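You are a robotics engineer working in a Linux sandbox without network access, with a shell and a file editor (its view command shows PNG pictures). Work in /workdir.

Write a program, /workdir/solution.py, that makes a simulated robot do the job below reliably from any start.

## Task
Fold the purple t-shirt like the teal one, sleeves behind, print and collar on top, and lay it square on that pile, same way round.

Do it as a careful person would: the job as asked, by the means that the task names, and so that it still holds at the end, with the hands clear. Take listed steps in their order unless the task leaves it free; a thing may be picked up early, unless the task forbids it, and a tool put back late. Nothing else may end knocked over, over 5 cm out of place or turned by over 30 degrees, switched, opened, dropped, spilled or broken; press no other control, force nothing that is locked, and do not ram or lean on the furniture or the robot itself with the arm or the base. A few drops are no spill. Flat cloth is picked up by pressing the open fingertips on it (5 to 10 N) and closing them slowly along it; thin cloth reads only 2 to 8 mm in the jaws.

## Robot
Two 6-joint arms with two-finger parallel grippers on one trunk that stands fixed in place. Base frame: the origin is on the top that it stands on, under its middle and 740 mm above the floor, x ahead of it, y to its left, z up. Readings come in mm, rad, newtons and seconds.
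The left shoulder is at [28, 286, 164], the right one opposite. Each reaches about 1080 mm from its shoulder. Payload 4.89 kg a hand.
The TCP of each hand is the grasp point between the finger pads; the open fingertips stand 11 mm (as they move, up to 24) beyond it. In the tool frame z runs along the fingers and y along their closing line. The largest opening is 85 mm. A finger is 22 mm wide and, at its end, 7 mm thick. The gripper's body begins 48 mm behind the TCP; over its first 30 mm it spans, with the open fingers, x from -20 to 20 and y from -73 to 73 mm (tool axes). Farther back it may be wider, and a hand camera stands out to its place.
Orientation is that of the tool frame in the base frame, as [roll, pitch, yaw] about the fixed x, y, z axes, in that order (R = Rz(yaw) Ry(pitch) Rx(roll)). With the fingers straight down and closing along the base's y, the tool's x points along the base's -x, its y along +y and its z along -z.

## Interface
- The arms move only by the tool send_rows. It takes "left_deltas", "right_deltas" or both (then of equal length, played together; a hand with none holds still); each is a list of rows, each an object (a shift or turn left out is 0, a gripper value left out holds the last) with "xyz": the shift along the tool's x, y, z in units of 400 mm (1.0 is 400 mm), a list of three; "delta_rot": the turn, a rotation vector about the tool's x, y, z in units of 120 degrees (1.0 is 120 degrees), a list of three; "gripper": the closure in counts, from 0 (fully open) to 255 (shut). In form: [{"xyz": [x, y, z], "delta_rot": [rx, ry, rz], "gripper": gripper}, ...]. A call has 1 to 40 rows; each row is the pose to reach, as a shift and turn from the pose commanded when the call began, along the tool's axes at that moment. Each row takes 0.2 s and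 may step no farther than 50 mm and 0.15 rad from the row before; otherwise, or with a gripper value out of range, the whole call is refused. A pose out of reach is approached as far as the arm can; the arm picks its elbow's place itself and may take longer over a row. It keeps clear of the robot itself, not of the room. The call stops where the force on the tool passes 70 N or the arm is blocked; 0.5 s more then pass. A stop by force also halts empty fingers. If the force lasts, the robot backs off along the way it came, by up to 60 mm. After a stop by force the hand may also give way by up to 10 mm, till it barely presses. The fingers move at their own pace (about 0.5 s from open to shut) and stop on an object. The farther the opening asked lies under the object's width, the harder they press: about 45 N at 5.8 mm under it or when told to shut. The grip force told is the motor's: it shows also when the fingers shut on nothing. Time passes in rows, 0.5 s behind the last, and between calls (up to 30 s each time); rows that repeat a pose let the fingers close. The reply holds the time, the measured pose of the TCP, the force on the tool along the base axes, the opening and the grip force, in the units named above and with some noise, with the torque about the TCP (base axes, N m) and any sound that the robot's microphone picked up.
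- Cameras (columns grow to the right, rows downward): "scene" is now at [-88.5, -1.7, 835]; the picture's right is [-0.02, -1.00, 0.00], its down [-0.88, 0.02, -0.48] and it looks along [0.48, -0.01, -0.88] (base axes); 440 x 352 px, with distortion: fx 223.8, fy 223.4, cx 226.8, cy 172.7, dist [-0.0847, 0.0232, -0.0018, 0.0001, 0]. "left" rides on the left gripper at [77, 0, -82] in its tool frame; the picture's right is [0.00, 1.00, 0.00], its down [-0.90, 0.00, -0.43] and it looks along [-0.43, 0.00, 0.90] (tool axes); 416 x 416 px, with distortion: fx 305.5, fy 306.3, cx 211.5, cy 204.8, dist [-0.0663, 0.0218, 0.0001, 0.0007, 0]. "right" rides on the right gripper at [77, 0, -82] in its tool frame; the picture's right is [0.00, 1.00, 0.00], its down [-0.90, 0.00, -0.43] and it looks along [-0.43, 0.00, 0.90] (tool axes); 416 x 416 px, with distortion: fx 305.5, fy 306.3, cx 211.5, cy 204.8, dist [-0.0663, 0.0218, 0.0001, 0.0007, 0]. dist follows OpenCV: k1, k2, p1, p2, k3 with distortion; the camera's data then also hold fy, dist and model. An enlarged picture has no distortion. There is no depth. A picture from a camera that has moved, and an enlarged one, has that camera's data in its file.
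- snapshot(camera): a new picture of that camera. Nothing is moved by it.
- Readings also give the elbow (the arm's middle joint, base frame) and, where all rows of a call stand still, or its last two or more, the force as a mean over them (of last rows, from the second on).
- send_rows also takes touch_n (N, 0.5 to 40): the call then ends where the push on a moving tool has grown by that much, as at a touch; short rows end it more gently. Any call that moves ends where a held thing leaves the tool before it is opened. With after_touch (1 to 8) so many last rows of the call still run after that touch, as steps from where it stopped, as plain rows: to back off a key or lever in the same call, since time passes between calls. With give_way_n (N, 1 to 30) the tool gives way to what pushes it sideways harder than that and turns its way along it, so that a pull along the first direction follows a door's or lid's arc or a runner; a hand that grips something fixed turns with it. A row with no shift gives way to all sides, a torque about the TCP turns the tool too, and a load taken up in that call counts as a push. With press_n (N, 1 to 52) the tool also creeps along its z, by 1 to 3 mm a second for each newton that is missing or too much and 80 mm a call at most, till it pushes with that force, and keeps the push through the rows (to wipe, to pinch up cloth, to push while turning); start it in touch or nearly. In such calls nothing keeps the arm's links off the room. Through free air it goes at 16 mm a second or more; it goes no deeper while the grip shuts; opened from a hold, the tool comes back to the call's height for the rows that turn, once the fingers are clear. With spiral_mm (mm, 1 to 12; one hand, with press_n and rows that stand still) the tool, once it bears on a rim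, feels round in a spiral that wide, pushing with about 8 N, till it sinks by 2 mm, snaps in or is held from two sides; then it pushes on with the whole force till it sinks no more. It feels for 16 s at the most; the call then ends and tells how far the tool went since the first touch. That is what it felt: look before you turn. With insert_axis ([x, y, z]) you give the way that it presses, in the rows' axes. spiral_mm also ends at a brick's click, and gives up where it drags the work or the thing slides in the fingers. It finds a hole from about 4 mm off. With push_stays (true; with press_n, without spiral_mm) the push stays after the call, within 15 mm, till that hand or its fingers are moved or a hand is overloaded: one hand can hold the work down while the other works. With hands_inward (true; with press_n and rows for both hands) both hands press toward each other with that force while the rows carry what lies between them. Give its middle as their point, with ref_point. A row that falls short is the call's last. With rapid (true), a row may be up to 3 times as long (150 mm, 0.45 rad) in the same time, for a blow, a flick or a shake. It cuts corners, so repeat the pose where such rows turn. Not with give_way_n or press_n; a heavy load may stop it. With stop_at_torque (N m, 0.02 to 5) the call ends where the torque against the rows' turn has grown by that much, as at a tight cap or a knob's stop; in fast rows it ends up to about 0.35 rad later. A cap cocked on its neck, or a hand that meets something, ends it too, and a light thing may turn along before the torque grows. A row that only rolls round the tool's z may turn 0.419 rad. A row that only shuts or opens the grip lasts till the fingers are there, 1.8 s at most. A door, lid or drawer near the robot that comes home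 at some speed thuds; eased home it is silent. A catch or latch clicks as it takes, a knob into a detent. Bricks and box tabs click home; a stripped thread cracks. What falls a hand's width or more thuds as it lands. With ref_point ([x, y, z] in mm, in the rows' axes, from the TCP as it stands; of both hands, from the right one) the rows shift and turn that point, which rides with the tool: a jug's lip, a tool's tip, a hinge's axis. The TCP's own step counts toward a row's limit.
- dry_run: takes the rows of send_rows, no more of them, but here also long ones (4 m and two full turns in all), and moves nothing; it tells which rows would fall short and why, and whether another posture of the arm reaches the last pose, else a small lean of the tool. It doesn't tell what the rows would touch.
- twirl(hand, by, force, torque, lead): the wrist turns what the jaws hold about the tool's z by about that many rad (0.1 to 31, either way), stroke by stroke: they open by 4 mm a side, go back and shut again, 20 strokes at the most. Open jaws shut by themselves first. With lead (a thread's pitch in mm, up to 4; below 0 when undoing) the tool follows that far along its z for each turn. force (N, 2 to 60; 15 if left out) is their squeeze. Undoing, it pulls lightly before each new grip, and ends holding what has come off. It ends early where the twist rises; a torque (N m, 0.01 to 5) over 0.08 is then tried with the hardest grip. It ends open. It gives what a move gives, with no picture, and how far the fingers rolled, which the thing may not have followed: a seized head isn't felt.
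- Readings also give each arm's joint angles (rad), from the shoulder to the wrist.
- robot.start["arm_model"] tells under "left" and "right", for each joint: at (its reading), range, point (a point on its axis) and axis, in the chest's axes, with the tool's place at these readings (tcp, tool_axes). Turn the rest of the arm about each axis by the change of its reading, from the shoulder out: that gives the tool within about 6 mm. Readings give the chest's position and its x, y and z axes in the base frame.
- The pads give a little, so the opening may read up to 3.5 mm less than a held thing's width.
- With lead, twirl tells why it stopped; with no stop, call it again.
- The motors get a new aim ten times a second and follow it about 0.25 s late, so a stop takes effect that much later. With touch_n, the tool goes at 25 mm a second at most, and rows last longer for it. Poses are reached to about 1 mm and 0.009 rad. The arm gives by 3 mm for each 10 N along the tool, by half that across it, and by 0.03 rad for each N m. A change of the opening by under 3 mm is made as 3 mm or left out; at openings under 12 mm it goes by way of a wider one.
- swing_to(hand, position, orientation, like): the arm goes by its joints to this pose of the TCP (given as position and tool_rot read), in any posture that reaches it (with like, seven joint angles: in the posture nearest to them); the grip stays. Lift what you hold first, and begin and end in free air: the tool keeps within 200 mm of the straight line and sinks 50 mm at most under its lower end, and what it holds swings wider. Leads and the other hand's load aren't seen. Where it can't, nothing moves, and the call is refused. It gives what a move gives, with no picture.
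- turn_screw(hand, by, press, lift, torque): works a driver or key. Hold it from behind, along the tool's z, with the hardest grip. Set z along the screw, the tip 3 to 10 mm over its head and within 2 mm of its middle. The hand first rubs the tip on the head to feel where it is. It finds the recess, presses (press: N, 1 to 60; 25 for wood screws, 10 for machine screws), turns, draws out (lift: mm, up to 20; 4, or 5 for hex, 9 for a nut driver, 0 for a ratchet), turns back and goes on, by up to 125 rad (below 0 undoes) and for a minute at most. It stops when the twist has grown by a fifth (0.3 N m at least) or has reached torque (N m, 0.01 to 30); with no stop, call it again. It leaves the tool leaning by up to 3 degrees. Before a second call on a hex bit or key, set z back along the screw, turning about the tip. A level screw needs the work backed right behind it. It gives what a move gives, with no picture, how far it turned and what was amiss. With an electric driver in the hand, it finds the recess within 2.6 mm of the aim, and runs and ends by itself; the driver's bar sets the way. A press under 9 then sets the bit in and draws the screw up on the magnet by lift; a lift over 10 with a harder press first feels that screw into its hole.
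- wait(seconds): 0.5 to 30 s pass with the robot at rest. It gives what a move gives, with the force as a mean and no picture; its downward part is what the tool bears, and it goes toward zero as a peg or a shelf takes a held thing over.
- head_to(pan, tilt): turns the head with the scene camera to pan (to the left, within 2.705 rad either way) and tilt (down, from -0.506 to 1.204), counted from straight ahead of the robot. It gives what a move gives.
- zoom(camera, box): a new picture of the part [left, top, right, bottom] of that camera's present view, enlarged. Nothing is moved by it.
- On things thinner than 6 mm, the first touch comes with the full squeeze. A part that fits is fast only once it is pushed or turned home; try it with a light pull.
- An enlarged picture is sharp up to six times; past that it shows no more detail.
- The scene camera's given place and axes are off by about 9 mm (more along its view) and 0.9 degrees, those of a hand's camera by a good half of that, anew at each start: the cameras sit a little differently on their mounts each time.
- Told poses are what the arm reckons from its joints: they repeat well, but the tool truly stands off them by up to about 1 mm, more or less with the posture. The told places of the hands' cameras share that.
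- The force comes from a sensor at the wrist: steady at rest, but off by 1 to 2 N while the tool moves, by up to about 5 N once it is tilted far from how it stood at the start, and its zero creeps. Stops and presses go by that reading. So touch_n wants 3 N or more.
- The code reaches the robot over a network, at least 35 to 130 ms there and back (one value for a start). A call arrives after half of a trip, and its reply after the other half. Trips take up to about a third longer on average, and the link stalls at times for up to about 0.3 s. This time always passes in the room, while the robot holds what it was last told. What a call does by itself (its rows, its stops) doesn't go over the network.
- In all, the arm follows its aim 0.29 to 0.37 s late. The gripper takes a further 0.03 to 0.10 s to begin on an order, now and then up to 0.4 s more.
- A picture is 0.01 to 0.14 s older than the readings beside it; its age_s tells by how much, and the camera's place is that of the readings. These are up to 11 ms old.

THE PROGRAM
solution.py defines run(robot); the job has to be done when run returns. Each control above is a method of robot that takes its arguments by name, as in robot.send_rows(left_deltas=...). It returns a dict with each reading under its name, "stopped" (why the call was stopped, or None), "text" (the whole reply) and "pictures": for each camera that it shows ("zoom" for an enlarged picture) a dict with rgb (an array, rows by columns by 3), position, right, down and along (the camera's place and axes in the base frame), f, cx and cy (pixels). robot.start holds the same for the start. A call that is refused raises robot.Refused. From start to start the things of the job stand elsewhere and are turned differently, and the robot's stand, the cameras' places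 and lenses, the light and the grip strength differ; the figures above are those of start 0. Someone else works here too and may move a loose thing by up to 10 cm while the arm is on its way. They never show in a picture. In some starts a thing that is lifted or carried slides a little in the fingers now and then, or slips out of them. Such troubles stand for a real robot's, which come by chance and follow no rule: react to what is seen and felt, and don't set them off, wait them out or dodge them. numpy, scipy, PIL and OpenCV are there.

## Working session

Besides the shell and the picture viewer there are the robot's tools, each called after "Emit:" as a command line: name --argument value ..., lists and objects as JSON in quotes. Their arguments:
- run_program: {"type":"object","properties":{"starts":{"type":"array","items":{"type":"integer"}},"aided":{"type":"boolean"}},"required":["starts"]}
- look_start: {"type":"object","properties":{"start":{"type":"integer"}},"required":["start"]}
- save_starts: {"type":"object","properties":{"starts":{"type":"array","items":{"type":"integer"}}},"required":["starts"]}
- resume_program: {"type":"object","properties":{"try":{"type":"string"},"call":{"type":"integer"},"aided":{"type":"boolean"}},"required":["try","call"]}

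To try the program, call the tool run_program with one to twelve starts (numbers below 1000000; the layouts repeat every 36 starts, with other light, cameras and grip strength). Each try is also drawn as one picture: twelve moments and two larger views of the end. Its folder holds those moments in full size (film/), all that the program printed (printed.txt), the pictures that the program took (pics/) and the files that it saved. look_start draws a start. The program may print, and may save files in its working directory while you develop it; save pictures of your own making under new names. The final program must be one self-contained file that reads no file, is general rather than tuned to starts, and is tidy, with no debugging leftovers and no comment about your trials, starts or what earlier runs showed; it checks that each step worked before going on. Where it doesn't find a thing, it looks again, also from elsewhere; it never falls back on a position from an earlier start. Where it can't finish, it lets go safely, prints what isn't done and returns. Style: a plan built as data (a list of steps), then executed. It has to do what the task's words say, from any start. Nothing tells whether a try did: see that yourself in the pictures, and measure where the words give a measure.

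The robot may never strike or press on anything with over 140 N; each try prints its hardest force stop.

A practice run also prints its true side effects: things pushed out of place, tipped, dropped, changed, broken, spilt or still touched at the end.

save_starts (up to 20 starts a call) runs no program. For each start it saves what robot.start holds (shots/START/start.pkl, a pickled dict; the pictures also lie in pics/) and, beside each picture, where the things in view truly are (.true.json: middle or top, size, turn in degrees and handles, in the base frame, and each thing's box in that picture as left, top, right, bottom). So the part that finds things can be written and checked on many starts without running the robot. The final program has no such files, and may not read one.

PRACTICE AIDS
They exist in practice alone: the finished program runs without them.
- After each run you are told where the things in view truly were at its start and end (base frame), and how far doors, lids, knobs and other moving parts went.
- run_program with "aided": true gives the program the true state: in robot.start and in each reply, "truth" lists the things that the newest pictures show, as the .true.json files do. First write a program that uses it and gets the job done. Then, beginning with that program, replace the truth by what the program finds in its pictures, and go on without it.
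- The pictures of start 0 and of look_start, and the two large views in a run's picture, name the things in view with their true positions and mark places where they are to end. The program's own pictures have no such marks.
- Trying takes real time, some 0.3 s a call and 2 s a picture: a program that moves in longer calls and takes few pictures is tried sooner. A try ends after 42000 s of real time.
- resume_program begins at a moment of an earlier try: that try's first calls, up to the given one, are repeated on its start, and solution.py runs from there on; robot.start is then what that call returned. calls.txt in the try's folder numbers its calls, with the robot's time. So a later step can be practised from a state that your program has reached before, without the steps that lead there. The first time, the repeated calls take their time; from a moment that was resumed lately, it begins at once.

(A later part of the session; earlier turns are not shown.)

```bash
cd /workdir; cat src/p/0_base.py src/p/1_find.py
```

```text
"""Fold the purple t-shirt like the teal one and lay it on that pile.

The shirt is spread in the air by its two sleeves, laid out, turned onto its face by the hem,
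folded (both sides, then the hem; on a shallow table the hem first) and turned over onto the pile.
Lengths are in mm and angles in rad, in the base frame.
"""
import itertools
from collections import Counter, namedtuple
from contextlib import suppress

import cv2
import numpy as np
from scipy import ndimage
from scipy.optimize import least_squares
from scipy.spatial.transform import Rotation

HANDS = ("left", "right")
SIDE = {"left": 1, "right": -1}
OTHER = {"left": "right", "right": "left"}
UP = np.array([0.0, 0.0, 1.0])
QUARTER = np.pi / 2

# The robot.
ARM_BASE = {hand: np.array([60.0, 420.0 * SIDE[hand], 0.0]) for hand in HANDS}
POST_RADIUS = 55        # the camera post stands at the origin
SHOULDER_HEIGHT = 164
UPPER_ARM = 425
FOREARM = 392
WRIST_ASIDE = 134       # from the arm's plane to the wrist
WRIST_LINK = 100        # from the forearm's end to the wrist, in that plane
WRIST_BACK = 242        # from the TCP back to the wrist
WRIST_ROOM = 240        # the arm cannot bring its wrist nearer to its base than this
ELBOW_ROOM = 545        # an elbow stays within this y, for there may be a wall beside the table
FINGERTIPS = 24         # beyond the TCP
HAND_CAMERA = (77, 0, -82)
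FULL_OPENING = 85
HEAD_TILT = 0.97

# The garments.
BODY_WIDTH = 312
BODY_LENGTH = 436
CUFF_LENGTH = 96
CUFF_TO_HEM = 335       # along the body
PACKET_WIDTH = 188      # the folded shirt
PACKET_LENGTH = 230
PRINT_LOW = 6           # from the middle of its print to its own middle
PRINT_AREA = 3300
CLOTH_TOP = 5           # height of a shirt lying flat
PILE_WIDTH = 178        # as the scene camera sees its top
PILE_LENGTH = 219
PILE_TOP = 42
PACKET_TOP = 75         # when it lies on the pile


class Trouble(Exception):
    """A step did not work."""


class OutOfReach(Trouble):
    """The arms cannot do it that way; nothing was moved."""


# ---------------------------------------------------------------- geometry

def vec(x, y, z=0.0):
    return np.array([x, y, z], float)


def at(point, z):
    """The point, moved to height z."""
    return vec(point[0], point[1], z)


def toward(angle):
    return vec(np.cos(angle), np.sin(angle))


def bearing(vector):
    return float(np.arctan2(vector[1], vector[0]))


def length(vector):
    return float(np.linalg.norm(vector))


def unit(vector):
    return vector / length(vector)


def wrap(angle):
    return (angle + np.pi) % (2 * np.pi) - np.pi


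def aim(heading, dip=QUARTER):
    """The tool pointing along heading and dip below level, its camera on the underside.

    The fingers close level and across the heading; a dip of a quarter turn is straight down.
    """
    fingers_down = Rotation.from_matrix(np.diag([-1.0, 1.0, -1.0]))
    return Rotation.from_euler("yz", [dip - QUARTER, heading]) * fingers_down


def wrist_offset(hand, position, rotation):
    """From the arm's base to its wrist, seen from above."""
    return at(position - WRIST_BACK * rotation.apply(UP) - ARM_BASE[hand], 0)


def arm_way(hand, position, rotation):
    """The level way along the upright plane that the arm bends in."""
    offset = wrist_offset(hand, position, rotation)
    return toward(bearing(offset) + SIDE[hand] * np.arcsin(min(WRIST_ASIDE / length(offset), 1)))


def wrist_roll(hand, position, rotation):
    """The angle of the arm's last joint, which cannot pass half a turn."""
    link = np.cross(rotation.apply(UP), np.cross(UP, arm_way(hand, position, rotation)))
    return bearing(-rotation.inv().apply(link))


def elbow(hand, position, rotation):
    """Where the elbow stands, seen from above."""
    fingers, offset = rotation.apply(UP), wrist_offset(hand, position, rotation)
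    ahead = arm_way(hand, position, rotation)
    pitch = np.arctan2(fingers @ ahead, -fingers[2])
    out = offset @ ahead - WRIST_LINK * np.cos(pitch)
    up = position[2] - WRIST_BACK * fingers[2] - WRIST_LINK * np.sin(pitch) - SHOULDER_HEIGHT
    reach = np.hypot(out, up)
    bend = np.arccos(np.clip((UPPER_ARM ** 2 + reach ** 2 - FOREARM ** 2) / (2 * UPPER_ARM * reach), -1, 1))
    return ARM_BASE[hand] + UPPER_ARM * np.cos(np.arctan2(up, out) + bend) * ahead


def leaned(hand, position, rotation):
    """The rotation, leaned as far as the wrist and the elbow need."""
    for _ in range(60):
        way = wrist_offset(hand, position, rotation)
        if length(way) >= WRIST_ROOM:
            if abs(elbow(hand, position, rotation)[1]) <= ELBOW_ROOM:
                break
            way = unit(way) + vec(1.5, 0)
        rotation = Rotation.from_rotvec(0.015 * unit(np.cross(UP, way))) * rotation
    return rotation


class Frame:
    """Axes on the table: u runs across the shirt (to its left), v along it."""

    def __init__(self, origin, angle):
        self.origin, self.angle = at(origin, 0), angle
        self.v, self.u = toward(angle), toward(angle + QUARTER)

    def point(self, u, v, z=0.0):
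        return self.origin + u * self.u + v * self.v + z * UP

    def local(self, points):
        """The u and the v of the points."""
        offset = np.asarray(points) - self.origin
        return offset @ self.u, offset @ self.v


# ---------------------------------------------------------------- pictures

class View:
    """A picture with its camera, the mount's error (a turn and a shift) taken out."""

    def __init__(self, picture, error=np.zeros(6)):
        self.picture = picture
        self.origin = np.array(picture["position"]) + error[3:]
        axes = [picture["right"], picture["down"], picture["along"]]
        self.axes = Rotation.from_rotvec(error[:3]).apply(axes)

    def pixel(self, points):
        local = (np.asarray(points) - self.origin) @ self.axes.T
        flat = local[..., :2] / np.maximum(local[..., 2:], 1)
        picture = self.picture
        if "dist" in picture:
            r2 = np.minimum((flat ** 2).sum(-1, keepdims=True), 2)
            flat = flat * (1 + picture["dist"][0] * r2 + picture["dist"][1] * r2 ** 2)
        focal = picture["f"], picture.get("fy", picture["f"])
        return flat * focal + (picture["cx"], picture["cy"])

    def scale(self, point):
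        """Pixels to the millimetre at that point."""
        return self.picture["f"] / ((point - self.origin) @ self.axes[2])

    def sample(self, image, points):
        """The image's values where a grid of points appears in it; zero outside."""
        pixels = self.pixel(points).astype(np.float32)
        return cv2.remap(image.astype(np.float32), pixels[..., 0], pixels[..., 1], cv2.INTER_LINEAR)

    def tints(self):
        """Red and blue against green, which shadows hardly change, and the brightness (logs)."""
        logs = np.log(cv2.GaussianBlur(self.picture["rgb"].astype(np.float32), (0, 0), 0.8) + 6)
        return logs[..., 0] - logs[..., 1], logs[..., 2] - logs[..., 1], logs[..., 1]

    def colour(self, name):
        """Where the picture shows this colour. Wood, floor and greys have no magenta in them."""
        red, blue, _ = self.tints()
        magenta = 1.15 * red + blue
        if name == "purple":
            return (magenta > 0.3) & (blue > -0.06)
        if name == "teal":
            return (magenta < -0.29) & (blue > -0.16)
        return (magenta < -0.16) & (blue < -0.33)


def largest(mask):
    """The mask's largest piece, with its holes filled."""
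    labels, count = ndimage.label(mask)
    if count == 0:
        return mask
    return ndimage.binary_fill_holes(labels == 1 + np.argmax(np.bincount(labels.ravel())[1:]))


def disc(radius):
    size = 2 * int(round(radius)) + 1
    return cv2.getStructuringElement(cv2.MORPH_ELLIPSE, (size, size))


def morph(mask, operation, radius):
    return cv2.morphologyEx(mask.astype(np.uint8), operation, disc(radius)) > 0


def box_corners(low, high):
    return np.array([vec(x, y, z) for x in (low[0], high[0]) for y in (low[1], high[1])
                     for z in (low[2], high[2])])


def find_fingertips(picture, position, rotation):
    """The pixel at which the TCP of a shut gripper really appears, and how well it matched."""
    view = View(picture)
    red, blue, _ = view.tints()

    def outline(*parts):
        mask = np.zeros(red.shape, np.uint8)
        for low, high in parts:
            corners = view.pixel(position + rotation.apply(box_corners(low, high)))
            cv2.fillConvexPoly(mask, cv2.convexHull(corners.round().astype(np.int32)), 1)
        return mask > 0

    body = outline(((-6, -10, -70), (6, 10, -45)))
    grey = np.hypot(red - np.median(red[body]), blue - np.median(blue[body])) < 0.14
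    fingers = outline(((-11, -7, -14), (11, 7, 24)), ((-11, -13, -30), (11, 13, 6)))
    around = outline(((-17, -21, -4), (17, 21, 34))) & ~fingers
    weights = fingers / fingers.sum() - around / around.sum()
    rows, columns = ndimage.find_objects((fingers | around).astype(int))[0]
    scores = cv2.matchTemplate(grey.astype(np.float32), weights[rows, columns].astype(np.float32),
                               cv2.TM_CCORR)
    _, match, _, corner = cv2.minMaxLoc(scores)
    return view.pixel(position) + corner - (columns.start, rows.start), match


def mount_error(sightings):
    """The scene camera's error, from (picture, point, pixel) sightings of known points."""
    spread = np.array([0.012] * 3 + [7.0] * 3)

    def misfit(scaled):
        misses = [(View(picture, scaled * spread).pixel(point) - pixel) * 600 / picture["f"]
                  for picture, point, pixel in sightings]
        return np.concatenate(misses + [scaled])

    return least_squares(misfit, np.zeros(6), loss="soft_l1", f_scale=2).x * spread


# ---------------------------------------------------------------- things on the table

Pile = namedtuple("Pile", "frame width length")  # the frame's v points to the collar


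def grid(xs, ys, z=0.0):
    return np.stack(np.broadcast_arrays(xs[:, None], ys[None, :], float(z)), -1)


class Outline:
    """The largest piece of a level plane that a mask in a picture covers."""

    CELL = 1.5
    GRID = grid(np.arange(-150, 780, CELL), np.arange(-560, 620, CELL))

    def __init__(self, view, mask, height, name):
        self.view, self.height = view, height
        self.mask = largest(morph(self.lift(mask), cv2.MORPH_OPEN, 1))
        self.cells = self.GRID[self.mask]
        self.area = len(self.cells) * self.CELL ** 2
        if self.area < 8000:
            raise Trouble(f"the {name} is not in sight")
        rims, _ = cv2.findContours(self.mask.astype(np.uint8), cv2.RETR_EXTERNAL, cv2.CHAIN_APPROX_NONE)
        rim = max(rims, key=len)[:, 0]
        self.rim = self.GRID[rim[:, 1], rim[:, 0]]
        self.middle = self.cells.mean(0)

    def lift(self, image, height=None):
        """A mask of the picture, carried over to the plane or to another height."""
        return self.view.sample(image, self.GRID + (height or self.height) * UP) > 0.5

    def covers(self, points):
        index = ((np.asarray(points) - self.GRID[0, 0]) / self.CELL).round().astype(int)
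        rows, columns = self.mask.shape
        return self.mask[index[..., 0].clip(0, rows - 1), index[..., 1].clip(0, columns - 1)]

    def innermost(self):
        """The place that is farthest from the rim."""
        return self.cells[ndimage.distance_transform_edt(self.mask)[self.mask].argmax()]

    def box(self, angle):
        """The tightest box around it, as (frame, width, length), with v within 45 degrees of angle."""
        (x, y), _, turn = cv2.minAreaRect(self.rim[:, :2].astype(np.float32))
        frame = Frame(vec(x, y), angle + wrap(4 * (np.radians(turn) - angle)) / 4)
        u, v = frame.local(self.rim)
        return frame, np.ptp(u), np.ptp(v)


def pale_mask(view, place):
    """Pale patches amid the purple shirt, which is at about that place."""
    scale = view.scale(place)
    cloth = largest(morph(view.colour("purple"), cv2.MORPH_OPEN, 1)) & view.colour("purple")
    red, _, brightness = view.tints()
    weight = cv2.GaussianBlur(cloth.astype(np.float32), (0, 0), 15 * scale)
    around = cv2.GaussianBlur(cloth * brightness, (0, 0), 15 * scale) / np.maximum(weight, 1e-3)
    return morph(cloth, cv2.MORPH_CLOSE, 20 * scale) & ~cloth & (brightness > around + 0.5) & (red < 0.3)


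def print_mask(view, place):
    """The print on the purple shirt: the largest cluster of pale patches."""
    pale, scale = pale_mask(view, place), view.scale(place)
    design = pale & largest(morph(pale, cv2.MORPH_DILATE, 5 * scale))
    return design & (design.sum() > 250 * scale ** 2)


def shows_print(outline):
    inside = outline.lift(pale_mask(outline.view, outline.middle)) & morph(outline.mask, cv2.MORPH_ERODE, 8)
    return inside.sum() * outline.CELL ** 2 > 600


def find_table_edge(view):
    """The x of the table's far edge: the sharpest change of colour that runs right across."""
    xs = np.arange(250.0, 760.0, 2.0)
    points = grid(xs, np.arange(-280.0, 281.0, 4.0))
    clothes = view.colour("purple") | view.colour("teal") | view.colour("yellow")
    hidden = morph(view.sample(clothes, points) > 0.5, cv2.MORPH_DILATE, 6)
    colours = np.stack([view.sample(tint, points) for tint in view.tints()], -1) * (4, 4, 1)
    change = ndimage.gaussian_filter(colours, (2, 2, 0), order=(1, 0, 0)) * ~hidden[..., None]
    strength = np.linalg.norm(np.median(change, axis=1), axis=1)
    if strength.max() < 0.012:
        raise Trouble("the table's far edge is not in sight")
    return xs[strength.argmax()]


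def find_pile(view):
    """The teal shirt. The yellow bud of its print points to the collar."""
    teal = Outline(view, view.colour("teal"), PILE_TOP - 8, "teal shirt")
    design = morph(teal.mask, cv2.MORPH_ERODE, 10) & ~teal.lift(view.colour("teal"))
    if design.sum() < 300:
        raise Trouble("the teal shirt's print is not in sight")
    points = teal.GRID[design]
    blue = view.sample(view.tints()[1], teal.GRID + teal.height * UP)[design]
    bud = points[blue <= np.percentile(blue, 5)]
    return Pile(*teal.box(bearing(np.median(bud, axis=0) - points.mean(0))))


Corner = namedtuple("Corner", "point edge inward score")
Edge = namedtuple("Edge", "first_way way first_wobble wobble")


def follow_edge(offsets):
    """How the rim runs on from a point, over its first 22 mm and over 60."""
    distances = np.linalg.norm(offsets, axis=1)
    stretches = [offsets[:np.argmax(distances > reach) + 1] for reach in (22, 60)]
    ways = [unit(stretch[-1]) for stretch in stretches]
    wobbles = [np.abs(np.cross(stretch, way)[:, 2]).max() for stretch, way in zip(stretches, ways)]
    return Edge(*ways, *wobbles)


def find_corners(outline):
    """The outline's square corners, the cleanest first. Cuffs and hems have such corners.

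    Each comes with the way along its straighter edge and the way from that edge into the cloth.
    """
    rim = outline.rim[::2]
    fits = []
    for index, point in enumerate(rim):
        onward = np.roll(rim, -index, axis=0) - point
        edges = follow_edge(onward), follow_edge(np.roll(onward[::-1], 1, axis=0))
        long, short = sorted(edges, key=lambda edge: edge.wobble)
        angle = np.arccos(np.clip(long.first_way @ short.first_way, -1, 1))
        if angle < 2.3 and outline.covers(point + 8 * unit(long.first_way + short.first_way)):
            inward = np.cross(UP, long.way)
            fits.append(Corner(point, long.way, inward * np.sign(inward @ short.first_way),
                               long.wobble + short.first_wobble + 8 * abs(angle - QUARTER)))
    corners = []
    for fit in sorted(fits, key=lambda corner: corner.score):
        if all(length(fit.point - corner.point) > 35 for corner in corners):
            corners.append(fit)
    return corners


def begins_cuff(corner, corners):
    """Whether the corner's edge leads to another corner at the length of a cuff."""
    ways = [other.point - corner.point for other in corners]
    return any(abs(length(way) - CUFF_LENGTH) < 20 and unit(way) @ corner.edge > 0.93 for way in ways)


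def rank_corners(sightings):
    """The first sighting's corners, the cleanest in all of them first. A raised one seems to shift."""
    ranked = []
    for corner in sightings[0]:
        same = [other for other in itertools.chain(*sightings) if length(other.point - corner.point) < 17]
        score = sum(min(other.score - 14, 0) for other in same)
        ranked.append(min(same, key=lambda other: other.score)._replace(point=corner.point, score=score))
    return sorted(ranked, key=lambda corner: corner.score)
```

```bash
cd /workdir; cat src/p/2_shape.py src/p/3_rig.py
```

```text
Body = namedtuple("Body", "frame corners edges")


def rim_span(outline, frame, stations):
    """The lowest and highest u of the outline at each of these v."""
    u, v = frame.local(outline.rim)
    near = np.abs(v - np.asarray(stations)[:, None]) < 4
    if not near.any(axis=1).all():
        raise Trouble("the shirt does not lie spread out")
    return np.where(near, u, np.inf).min(axis=1), np.where(near, u, -np.inf).max(axis=1)


def hem_corners(outline, angle, rearward=1.5):
    """A frame from the middle of the outline's rear end, and that end's corners at +u and at -u.

    A corner is far out and, rearward times as much, far back. An end that points away from the
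    camera seems to lie farther out, by its raised edge.
    """
    frame = Frame(outline.middle, angle)
    inward = 6 * frame.v * (frame.v[0] < 0)
    for _ in range(2):
        u, v = frame.local(outline.rim)
        corners = {side: outline.rim[np.argmax(side * u - rearward * v)] + inward for side in (1, -1)}
        if length(corners[1] - corners[-1]) < PACKET_WIDTH / 2:
            raise Trouble("the shirt has no straight end")
        frame = Frame((corners[1] + corners[-1]) / 2, bearing(corners[1] - corners[-1]) - QUARTER)
    return frame, corners


def find_hem(outline, angle, slack):
    """As hem_corners, for an end that is as long, as straight and as square as the hem."""
    for rearward in (1.5, 4):
        frame, corners = hem_corners(outline, angle, rearward)
        width = length(corners[1] - corners[-1])
        across = Frame(frame.origin, frame.angle - QUARTER)
        stations = [v for v in np.arange(-120.0, 121.0, 20.0) if not behind_post(across.point(0, v))]
        bulge = np.abs(rim_span(outline, across, stations)[0]).max()
        flare = np.ptp(rim_span(outline, frame, [15.0])) - width
        if abs(width - BODY_WIDTH + 10) <= 36 + slack and bulge <= 28 and flare <= 37 + slack:
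            return frame, corners
    raise Trouble("the hem does not lie flat")


def behind_post(point):
    return point[0] < 2 * POST_RADIUS and abs(point[1]) < 35


def find_body(outline, angle, reach, folded=()):
    """The lower body of a shirt that runs roughly along angle from its hem, for at least reach.

    The frame starts at the hem, on the middle line. The sides in folded are folded in.
    """
    frame, corners = hem_corners(outline, angle)
    stations = np.arange(40.0, reach, 10.0)
    edges = dict(zip((-1, 1), rim_span(outline, frame, stations)))
    middles = np.mean([edges[side] - side * (PACKET_WIDTH if side in folded else BODY_WIDTH) / 2
                       for side in edges], axis=0)
    slope, offset = np.polyfit(stations, middles, 1)
    frame = Frame(frame.point(offset, 0), frame.angle + np.arctan(slope))
    return Body(frame, corners, dict(zip((-1, 1), rim_span(outline, frame, stations))))


def find_half(outline, angle, folded=()):
    """For a shirt with its hem folded up: a frame from that fold along the middle line."""
    frame, corners = hem_corners(outline, angle, rearward=4)
    flap = (BODY_WIDTH - PACKET_WIDTH) / 2
    width, depth = length(corners[1] - corners[-1]), frame.local(outline.rim)[1].max()
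    if abs(width + flap * len(folded) - BODY_WIDTH + 8) > 38 or abs(depth - PACKET_LENGTH) > 40:
        raise Trouble("the fold is not where it should be")
    return Frame(frame.point(sum(folded) * flap / 2, 0), frame.angle)


def find_cuff(outline, frame, side, table_edge):
    """The u and v of a place on the table just inside the cuff on that side, however the sleeve lies.

    For a sleeve that hangs over the table's edge, it is a place by the armpit.
    """
    u, v = frame.local(outline.cells)
    on_table = outline.cells[:, 0] < table_edge
    out = np.where((v > 225) & (v < 390) & on_table, side * u, 0)
    sleeve = out > max(BODY_WIDTH / 2 + 4, out.max() - 45)
    if sleeve.sum() < 60:
        if frame.point(side * 230, 295)[0] < table_edge:
            raise Trouble("a sleeve is hidden under the shirt")
        flank = on_table & (side * u > BODY_WIDTH / 2 - 30)
        return side * (BODY_WIDTH / 2 - 13), v[flank].max(initial=225) - 20
    middle = min(v[sleeve].mean() - 5, v[sleeve].max() - 14)
    return side * (out[np.abs(v - middle) < 8].max() - 12), middle


def find_packet(outline, angle):
    """A frame along the packet's middle line from its folded end, and the slope of that end in it."""
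    frame = Frame(outline.middle, angle)
    u, v = frame.local(outline.rim)
    fold = (np.abs(u) < 65) & (v < 0)
    if fold.sum() < 20:
        raise Trouble("the shirt has no folded end")
    slope, offset = np.polyfit(u[fold], v[fold], 1)
    end = Frame(frame.point(0, offset), angle - np.arctan(slope))
    stations = np.arange(25.0, 180.0, 10.0)
    slope, offset = np.polyfit(stations, np.mean(rim_span(outline, end, stations), axis=0), 1)
    return Frame(end.point(offset, 0), end.angle + np.arctan(slope)), slope


def check_neat(outline, pile, leniency):
    """Checks that the outline is that of a square packet on the pile, with its print in the middle."""
    u, v = pile.frame.local(outline.rim)
    edges = np.array([(u.max(), v.max()), (-u.min(), -v.min())])
    if np.abs(edges - (PACKET_WIDTH / 2, PACKET_LENGTH / 2)).max() > 27 + 4 * leniency:
        raise Trouble("the shirt does not lie square on the pile")
    frame, width, depth = outline.box(pile.frame.angle)
    if outline.area < (0.835 - 0.02 * leniency) * width * depth:
        raise Trouble("the shirt is not folded square")
    design = outline.lift(print_mask(outline.view, outline.middle), PACKET_TOP)
    if not (design.any() and shows_print(outline)):
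        raise Trouble("the print does not show on top")
    if np.abs(frame.local(outline.GRID[design].mean(0) + PRINT_LOW * frame.v)).max() > 21 + 5 * leniency:
        raise Trouble("the print is not in the middle")


# ---------------------------------------------------------------- the hanging shirt

Sight = namedtuple("Sight", "origin lowest print_area")


def sight_hanging(view, centre, half_width, half_height):
    """The cloth's lowest corner and its print, as seen on an upright plane through centre."""
    across = unit(np.cross(UP, centre - view.origin))
    plane = (centre + np.arange(-half_height, half_height, 1.5)[:, None, None] * UP
             + np.arange(-half_width, half_width, 1.5)[None, :, None] * across)
    cloth = largest(morph(view.sample(view.colour("purple"), plane) > 0.5, cv2.MORPH_OPEN, 2))
    if not cloth.any():
        raise Trouble("the hanging shirt is not in sight")
    points = plane[cloth]
    corner = points[(np.linalg.norm(points - points[0], axis=1) < 45) & (points[:, 2] < points[0, 2] + 25)]
    design = view.sample(print_mask(view, centre), plane) > 0.5
    return Sight(view.origin, at(corner.mean(0), points[0, 2]), design.sum() * 1.5 ** 2)


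def facing_print(sights):
    """The sights that show the print, if it faces them and is not just glimpsed in a fold."""
    showing = [sight for sight in sights if sight.print_area > 700]
    return showing if len(showing) > 1 and max(sight.print_area for sight in sights) > 1600 else []


def triangulate(sights):
    """Where the lines of sight to the lowest corner meet."""
    rays = [unit(sight.lowest - sight.origin) for sight in sights]
    across = [1.004 * np.eye(3) - np.outer(ray, ray) for ray in rays]
    return np.linalg.solve(sum(across), sum(matrix @ sight.lowest for matrix, sight in zip(across, sights)))


# ---------------------------------------------------------------- the robot

PARKED = {hand: (vec(560, 170 * SIDE[hand], 380), aim(-1.0 * SIDE[hand])) for hand in HANDS}
ASIDE = {hand: (vec(480, 495 * SIDE[hand], 300), aim(0)) for hand in HANDS}
HANDS_APART = 84
# Balls of that size at these places in the tool frame cover a hand's camera and its body beside that.
CAMERA_BALLS = np.array([(57.0, 0.0, -82.0), (0.0, 0.0, -82.0)])
ROW_TURN = 0.145
EMPTY = 0.8  # the jaws read less than this with no cloth in them


class Rig:
    """Moves the hands through waypoints, each a dict of hand: (position, rotation or None)."""

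    def __init__(self, robot):
        self.robot, self.reply = robot, robot.start
        self.pose = {hand: self.measured(hand) for hand in HANDS}
        self.holding = set()
        self.parking = dict(PARKED)
        self.head = None
        self.error = np.zeros(6)

    def measured(self, hand):
        return (np.array(self.reply[hand + "_position"], float),
                Rotation.from_euler("xyz", self.reply[hand + "_tool_rot"]))

    def position(self, hand):
        return self.pose[hand][0]

    def width(self, hand):
        return self.reply[hand + "_width"]

    def rows(self, waypoints, step, gap=HANDS_APART):
        """The waypoints cut into rows."""
        hands = [hand for hand in HANDS if any(hand in waypoint for waypoint in waypoints)]
        rows = [{hand: self.pose[hand] for hand in hands}]
        for waypoint in waypoints:
            start, goal = rows[-1], dict(rows[-1])
            for hand, (position, rotation) in waypoint.items():
                wish = start[hand][1] if rotation is None else rotation
                goal[hand] = position, leaned(hand, position, wish)
            rows += stretch_rows(start, goal, step)
        gaps = [hand_gap({**self.pose, **row}) for row in rows]
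        if min(gaps) < min(gap, gaps[0] - 5):
            raise OutOfReach("the hands would meet")
        return rows[1:]

    def deltas(self, rows, openings=()):
        """The rows as the robot takes them; openings are for the first rows, None for no change."""
        calls = {}
        for hand in rows[0]:
            position, rotation = self.pose[hand]
            to_tool = rotation.inv()
            deltas = [{"xyz": (to_tool.apply(row[hand][0] - position) / 400).tolist(),
                       "delta_rot": ((to_tool * row[hand][1]).as_rotvec() / np.radians(120)).tolist()}
                      for row in rows]
            for delta, opening in zip(deltas, openings):
                if opening is not None:
                    delta["gripper"] = int(round(255 * (1 - opening / FULL_OPENING)))
            calls[hand + "_deltas"] = deltas
        return calls

    def miss(self, row):
        return max(length(self.position(hand) - position) for hand, (position, _) in row.items())

    def send(self, rows, openings=(), **options):
        """Plays the rows and checks that the hands still hold what they held."""
        self.reply = self.robot.send_rows(**self.deltas(rows, openings), **options)
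        plain = not (options or self.reply["stopped"])
        for hand, wanted in rows[-1].items():
            reached = self.measured(hand)
            distance, angle = apart(reached, wanted)
            self.pose[hand] = wanted if plain and distance <= 3 and angle <= 0.03 else reached
        slipped = {hand for hand in self.holding if self.width(hand) < EMPTY}
        self.holding -= slipped
        if slipped:
            raise Trouble(f"the cloth slipped out of the {' and the '.join(slipped)} hand")

    def move(self, *waypoints, step=48, opening=None, rest=0):
        """Goes through the waypoints. Where the arms narrowly miss a row, they go on with the next."""
        rows = waypoints + waypoints[-1:] * rest
        for _ in range(7):
            rows = self.rows(rows, step)
            self.send(rows[:40], [opening])
            misses = [self.miss(row) for row in rows[:40]]
            done = len(misses) if misses[-1] <= 12 else np.argmin(misses) + 1
            rows = rows[done:]
            if self.reply["stopped"] or misses[done - 1] > (28 if rows else 12):
                break
            if not rows:
                return
        raise Trouble(f"a move fell short ({self.reply['stopped'] or 'out of reach'})")

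    def touch_down(self, waypoint):
        """Lowers the hands to the waypoint, or gently onto what they meet."""
        self.send(self.rows([waypoint], step=20), touch_n=8)
        if self.miss(waypoint) > 28:
            raise Trouble("something is in the fingers' way")

    def tauten(self, shifts):
        """Shifts the hands till the cloth between them pulls, and eases them back a little."""
        waypoint = {hand: (self.position(hand) + shift, None) for hand, shift in shifts.items()}
        self.send(self.rows([waypoint], step=20), touch_n=4)
        self.move({hand: (self.position(hand) - 10 * unit(shift), None) for hand, shift in shifts.items()})

    def hindrances(self, *waypoints):
        """The hands that could not follow the waypoints, or "both" if they would be in each other's way."""
        try:
            rows = self.rows(waypoints, step=48, gap=HANDS_APART + 6)
        except OutOfReach:
            return {"both"}
        rows = [{hand: (with_margin(position), rotation) for hand, (position, rotation) in row.items()}
                for row in rows]
        calls = -(-len(rows) // 40)
        for k in range(calls):
            lines = self.robot.dry_run(**self.deltas(rows[k::calls]))["text"].splitlines()
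            faults = [line for line in lines if "short" in line]
            if faults:
                return {"both" if "other arm" in line else line.split()[0] for line in faults}
        return set()

    def shut(self, hands, openings, **options):
        """Shuts the fingers by way of these openings and checks that there is cloth in them."""
        self.send([{hand: self.pose[hand] for hand in hands}] * len(openings), openings, **options)
        self.holding |= {hand for hand in hands if self.width(hand) >= EMPTY}
        if not self.holding.issuperset(hands):
            raise Trouble("the fingers shut on nothing")

    def pinch(self, hands, opening):
        """Picks up flat cloth: presses the open fingertips on it and closes them slowly."""
        self.shut(hands, [None, None] + list(np.linspace(opening, 0, 5)[1:]), press_n=7)

    def release(self, shifts, opening):
        """Opens the fingers, shifts each hand off the cloth and lifts it clear."""
        self.holding -= set(shifts)
        waypoints = [{hand: (self.position(hand) + share * shift + rise * UP, None)
                      for hand, shift in shifts.items()} for share, rise in ((0, 0), (1, 0), (1, 70))]
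        self.send(self.rows(waypoints, step=45, gap=0), [opening])

    def park(self):
        """Takes both hands out of the scene camera's view of the table, one by one if need be."""
        for hands in (HANDS, HANDS[:1], HANDS[1:], HANDS[:1]):
            away = {hand: self.position(hand) for hand in hands
                    if length(self.position(hand) - self.parking[hand][0]) > 10}
            if away:
                with suppress(Trouble):
                    self.move({hand: (at(place, max(place[2], 160)), None) for hand, place in away.items()},
                              {hand: self.parking[hand] for hand in away})

    def zoom(self, points):
        """An enlarged picture of the scene camera that shows these points."""
        pixels = View(self.head).pixel(points)
        size = self.head["rgb"].shape[1::-1]
        box = np.concatenate([np.clip(pixels.min(0), 0, size), np.clip(pixels.max(0) + 1, 0, size)])
        return self.robot.zoom(camera="scene", box=[int(side) for side in box])["pictures"]["zoom"]

    def look(self, low, high):
        """The scene camera's view of the box between these corners."""
        return View(self.zoom(box_corners(low, high)), self.error)

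    def hand_view(self, hand):
        return View(self.robot.snapshot(camera=hand)["pictures"][hand])


def apart(pose, other):
    """The distance and the angle between two poses."""
    return length(pose[0] - other[0]), (pose[1].inv() * other[1]).magnitude()


def with_margin(position):
    """A position by the camera post, moved a little nearer to it."""
    outward = at(position, 0)
    return position - 6 * unit(outward) * (length(outward) < 3 * POST_RADIUS)


def hand_gap(poses):
    """How near the two hands come, from the fingertips to the wrists, with their cameras."""
    balls = np.vstack([np.linspace(FINGERTIPS * UP, -WRIST_BACK * UP, 8), CAMERA_BALLS])
    left, right = (poses[hand][0] + poses[hand][1].apply(balls) for hand in HANDS)
    return np.linalg.norm(left[:, None] - right, axis=-1).min()


def stretch_rows(start, goal, step):
    """Even rows from start to goal, none of them longer than step or turning too far."""
    count = 1
    while count <= 200:
        rows = [{hand: between(hand, start[hand], goal[hand], (k + 1) / count) for hand in goal}
                for k in range(count)]
        steps = [apart(a[hand], b[hand]) for a, b in zip([start] + rows, rows) for hand in goal]
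        excess = np.divide(steps, (step, ROW_TURN)).max()
        if excess <= 1:
            return rows
        count = max(count + 1, int(count * excess))
    raise OutOfReach("the way leads over an arm's base")


def between(hand, start, goal, share):
    """The pose at this share of the way from start to goal, the way round that the wrist can turn."""
    position = start[0] + share * (goal[0] - start[0])
    turn = (start[1].inv() * goal[1]).as_rotvec()
    roll = wrist_roll(hand, *goal) - wrist_roll(hand, *start)
    if abs(turn[2] + roll) > np.pi and length(turn) > 0.1:
        turn -= 2 * np.pi * unit(turn)
    return position, leaned(hand, position, start[1] * Rotation.from_rotvec(share * turn))
```

```bash
cd /workdir; cat src/p/4_moves.py src/p/6_plan.py
```

```text
# ---------------------------------------------------------------- ways of handling cloth

LEVEL = Rotation.identity()
Way = namedtuple("Way", "cost hand style rotation balls")  # for one hand to pinch and follow a route


def tipped(way, tilt, turn=0.0):
    """A turn about the vertical, then a tilt that puts the wrist ahead of the fingers along way."""
    return Rotation.from_rotvec(tilt * unit(np.cross(UP, way))) * Rotation.from_euler("z", turn)


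def tool_poses(hand, track, rotation):
    """The TCP's poses for a track: two above the pinch, those along the track, and two clear of its end."""
    start, (end, last) = track[0][0], track[-1]
    off = end + 55 * at(last.apply(UP), 0) + 14 * UP
    poses = []
    for place, change in [(start + 90 * UP, LEVEL), (start + 42 * UP, LEVEL), *track,
                          (off, last), (off + 70 * UP, last)]:
        wish = change * rotation
        fingers = leaned(hand, place - FINGERTIPS * wish.apply(UP), wish).apply(UP)
        poses.append((place - FINGERTIPS * fingers + 11 * length(fingers[:2]) * UP, wish))
    return poses


def strain(hand, places, fingers):
    """For fingertips at these places, pointing along fingers: where the wrist has to be, how far the hand
    has to lean for that, and how near it comes to its own shoulder."""
    wrists = places - (FINGERTIPS + WRIST_BACK) * fingers
    x, y, _ = (wrists - ARM_BASE[hand]).T
    room = np.hypot(x, y)
    cramped = np.maximum(WRIST_ROOM - room, 0)
    wrists[:, :2] += np.column_stack([x, y]) * (cramped / room)[:, None]
    angles = np.arctan2(y, x) - SIDE[hand] * np.arccos(WRIST_ASIDE / (room + cramped))
    shoulders = ARM_BASE[hand][:2] + WRIST_ASIDE * np.column_stack([np.cos(angles), np.sin(angles)])
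    gaps = [np.linalg.norm((places - back * fingers)[:, :2] - shoulders, axis=1) for back in (0, 80)]
    return wrists, cramped / WRIST_BACK / np.abs(fingers[:, 2]), np.min(gaps)


def find_ways(hand, route, styles, closing, stiffness):
    """The least awkward ways for a hand to do its part, its fingers closing along closing."""
    ways = []
    for style, heading in itertools.product(styles, (closing + QUARTER, closing - QUARTER)):
        places, changes = zip(*route(hand, style))
        places, changes = np.array(places), Rotation.concatenate(changes)
        outward = toward(heading) @ unit(at(places[0] - ARM_BASE[hand], 0))
        for slant in (0, 0.13, -0.13, 0.26, -0.26, 0.39, -0.39, 0.52, -0.52):
            rotation = aim(heading, QUARTER + slant)
            wrists, leans, gap = strain(hand, places, changes.apply(rotation.apply(UP)))
            if leans[0] < 0.08 and leans.max() < 0.9 and gap > 66:
                cost = styles[style] + 4 * abs(slant) - 0.8 * outward + 20 * leans[0]
                cost += stiffness * (leans.max() + max(100 - gap, 0) / 150)
                offsets = rotation.apply(CAMERA_BALLS - FINGERTIPS * UP)
                balls = [places + changes.apply(offset) for offset in offsets]
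                ways.append(Way(cost, hand, style, rotation, np.array([wrists, *balls])))
    return sorted(ways, key=lambda way: way.cost)[:160]


def hands_meet(ways):
    return any(np.linalg.norm(one.balls[:, None] - other.balls, axis=-1).min() < HANDS_APART + 7
               for one, other in itertools.combinations(ways, 2))


class Hold:
    """Cloth in the fingers, on its way along a route."""

    def __init__(self, rig, route, ways):
        self.rig, self.route, self.ways = rig, route, ways
        self.hands = [way.hand for way in ways]
        self.passed = 3

    def waypoints(self):
        tracks = [tool_poses(way.hand, self.route(way.hand, way.style), way.rotation) for way in self.ways]
        return [dict(zip(self.hands, poses)) for poses in zip(*tracks)]

    def advance(self, count=None, **options):
        """Goes on by so many places of the route, or to its end."""
        waypoints = self.waypoints()[self.passed:-2][:count]
        self.passed += len(waypoints)
        self.rig.move(*waypoints, **options)

    def slip_off(self, opening):
        """Opens a little and draws the fingers off, so that the cloth's edge falls flat."""
        end, off = self.waypoints()[-3:-1]
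        self.rig.release({hand: off[hand][0] - end[hand][0] for hand in self.hands}, opening)


def pick_up(rig, route, styles, closing, opening, hands=HANDS, stiffness=0):
    """Pinches the cloth in the least awkward way in which the hands can follow the route.

    route(hand, style) gives a track: the places of the fingertips from the pinch on, each with the
    hand's turn since the pinch. Each hand takes one of the styles, {style: cost}. The stiffer the
    cloth, the more it costs if a hand has to lean on the way.
    """
    choices = itertools.product(*(find_ways(hand, route, styles, closing, stiffness) for hand in hands))
    hopeless, trials = set(), 0
    for ways in sorted(choices, key=lambda ways: sum(way.cost for way in ways)):
        if trials > 700 or not hopeless.isdisjoint(map(id, ways)) or hands_meet(ways):
            continue
        hold = Hold(rig, route, ways)
        waypoints = hold.waypoints()
        hindrances = rig.hindrances(*waypoints)
        if not hindrances:
            rig.move(*waypoints[:2], opening=opening)
            rig.touch_down(waypoints[2])
            rig.pinch(hands, opening)
            return hold
        hopeless |= {id(way) for way in ways if way.hand in hindrances}
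        trials += 1
    raise OutOfReach("the hands cannot get at the cloth")


def fold_track(start, end, tilt):
    """Carries the cloth over in an arc that is a little flatter than it would allow."""
    return [(start + (end - start) * (1 - np.cos(np.pi * share)) / 2
             + 0.35 * np.sin(np.pi * share) * length(end - start) * UP, tipped(end - start, tilt * share))
            for share in np.linspace(0, 1, 9)]


def trailing_curve(hanging, drag):
    """(distance still to go, height) for laying down hanging cloth so that it trails.

    Along a parabola the cloth settles with no slack; the drag on top of that pulls it smooth.
    """
    return [(hanging * share ** 2 + drag * share, hanging * share)
            for share in (1.06, 0.98, 0.88, 0.75, 0.6, 0.45, 0.3, 0.15, 0)]


def off_pile(pile, points):
    """How far the points lie outside the pile, seen from above."""
    u, v = pile.frame.local(points)
    u, v = np.abs(u) - pile.width / 2, np.abs(v) - pile.length / 2
    return np.hypot(np.maximum(u, 0), np.maximum(v, 0)) + np.minimum(np.maximum(u, v), 0)


def choose_site(edge, pile, leeway=0):
    """Where the shirt can lie flat, face down: a frame from the middle of its hem to its collar.

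    On a shallow table the collar end hangs over the far edge. Leeway keeps the hem farther from the post.
    """
    half = [(0, 0), (75, 0), (152, 0), (152, 70), (152, 140), (152, 210), (152, 270), (190, 240),
            (215, 280), (232, 305), (190, 365), (132, 395), (52, 430)]
    shape = np.array(half + [(-u, v) for u, v in half[1:]] + [(0, 100), (0, 200), (0, 300)], float)
    cuffs, pinched = shape[:, 1] == 280, np.isin(shape[:, 1], (0, 240, 280))
    natural = 0.0 if pile.frame.v[0] < 0 else np.pi
    nearest = POST_RADIUS + 9.0 + leeway
    origins = grid(np.arange(nearest, edge - 50, 8), np.arange(-240.0, 241, 8)).reshape(-1, 1, 3)
    best = None
    for angle in natural + np.radians(np.arange(-24, 25, 4)):
        points = origins + shape[:, :1] * toward(angle + QUARTER) + shape[:, 1:] * toward(angle)
        beyond, room = points[..., 0] - edge, off_pile(pile, points)
        crowding = [(beyond + 15, 1), (beyond[:, cuffs].max(1, keepdims=True) + 50, 30),
                    (55 - room, 3), (15 - room, 10), (40 - room[:, pinched], 15),
                    (np.abs(points[..., 1]) - 400, 2), (35 - points[..., 0], 10)]
        crowding += [(POST_RADIUS + gap - np.linalg.norm(points, axis=-1), weight)
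                     for gap, weight in ((45, 12), (17, 40))]
        crowding += [(gap - np.linalg.norm(points - base, axis=-1), weight)
                     for base in ARM_BASE.values() for gap, weight in ((215, 4), (150, 25))]
        cost = sum(weight * np.maximum(depth, 0).sum(1) for depth, weight in crowding)
        cost += 200 * abs(angle - natural) + 0.1 * np.linalg.norm(points.mean(1) - vec(390, 0), axis=-1)
        if best is None or cost.min() < best[0]:
            best = cost.min(), Frame(origins[cost.argmin(), 0], angle)
    return best[1]


# ---------------------------------------------------------------- the plan

# When a step fails, the plan goes on from the first of its back_to, next time from the second, and so on.
Step = namedtuple("Step", "name action back_to")

SETBACKS = 20
AFRESH = [Job.lift_shirt]
SPREADING = [
    Step("calibrate the scene camera", Job.calibrate, [Job.calibrate]),
    Step("find the pile and room to fold", Job.survey, [Job.calibrate]),
    Step("lift the shirt", Job.lift_shirt, AFRESH),
    Step("take it by both sleeves", Job.take_sleeves, AFRESH),
    Step("lay it out", Job.lay_out, AFRESH),
    Step("see the hem lie flat", Job.check_hem, AFRESH),
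    Step("lay it on its face", Job.lay_face_down, [Job.check_hem] * 2 + AFRESH),
    Step("see it lie face down", Job.check_face, AFRESH),
    Step("see it lie spread", Job.check_spread, [Job.check_hem] * 2 + AFRESH),
]
SIDES_FIRST = [
    Step("fold in the left side", Job.fold_left, [Job.check_spread, Job.check_hem] + AFRESH),
    Step("see the left side folded", Job.check_left, AFRESH),
    Step("fold in the right side", Job.fold_right, [Job.check_left] * 2 + AFRESH),
    Step("see both sides folded", Job.check_strip, AFRESH),
    Step("fold up the hem", Job.fold_hem, [Job.check_strip] * 2 + AFRESH),
]
HEM_FIRST = [
    Step("fold up the hem", Job.halve, [Job.check_spread, Job.check_hem] + AFRESH),
    Step("see the hem folded up", Job.check_half, AFRESH),
    Step("fold in the left side", Job.fold_left_flap, [Job.check_half] * 2 + AFRESH),
    Step("see the left side folded", Job.check_left_flap, [Job.check_half] + AFRESH),
    Step("fold in the right side", Job.fold_right_flap, [Job.check_left_flap] * 2 + AFRESH),
]
STACKING = [
    Step("see the packet's size", Job.check_packet, AFRESH),
    Step("lay it on the pile", Job.stack, [Job.check_packet] * 2 + AFRESH),
    Step("see it lie square, print up", Job.check_pile, AFRESH),
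]


def plan_for(job):
    """Sleeves that hang over a shallow table's edge are out of reach till the hem is folded up."""
    return SPREADING + (HEM_FIRST if job.shallow else SIDES_FIRST) + STACKING


def run(robot):
    job = Job(robot)
    index, failures = 0, Counter()
    while index < len(plan_for(job)):
        plan = plan_for(job)
        step = plan[index]
        job.tries = min(failures[step.action], 3)
        try:
            step.action(job)
            index += 1
        except (Trouble, robot.Refused) as trouble:
            print(f"Could not {step.name}: {trouble}.")
            with suppress(Trouble, robot.Refused):
                job.let_go()
            if sum(failures.values()) == SETBACKS:
                print("Not done: " + "; ".join(step.name for step in plan[index:]) + ".")
                return
            back_to = step.back_to[failures[step.action] % len(step.back_to)]
            failures[step.action] += 1
            index = [step.action for step in plan].index(back_to)
    print("The purple t-shirt lies folded on the pile.")
```

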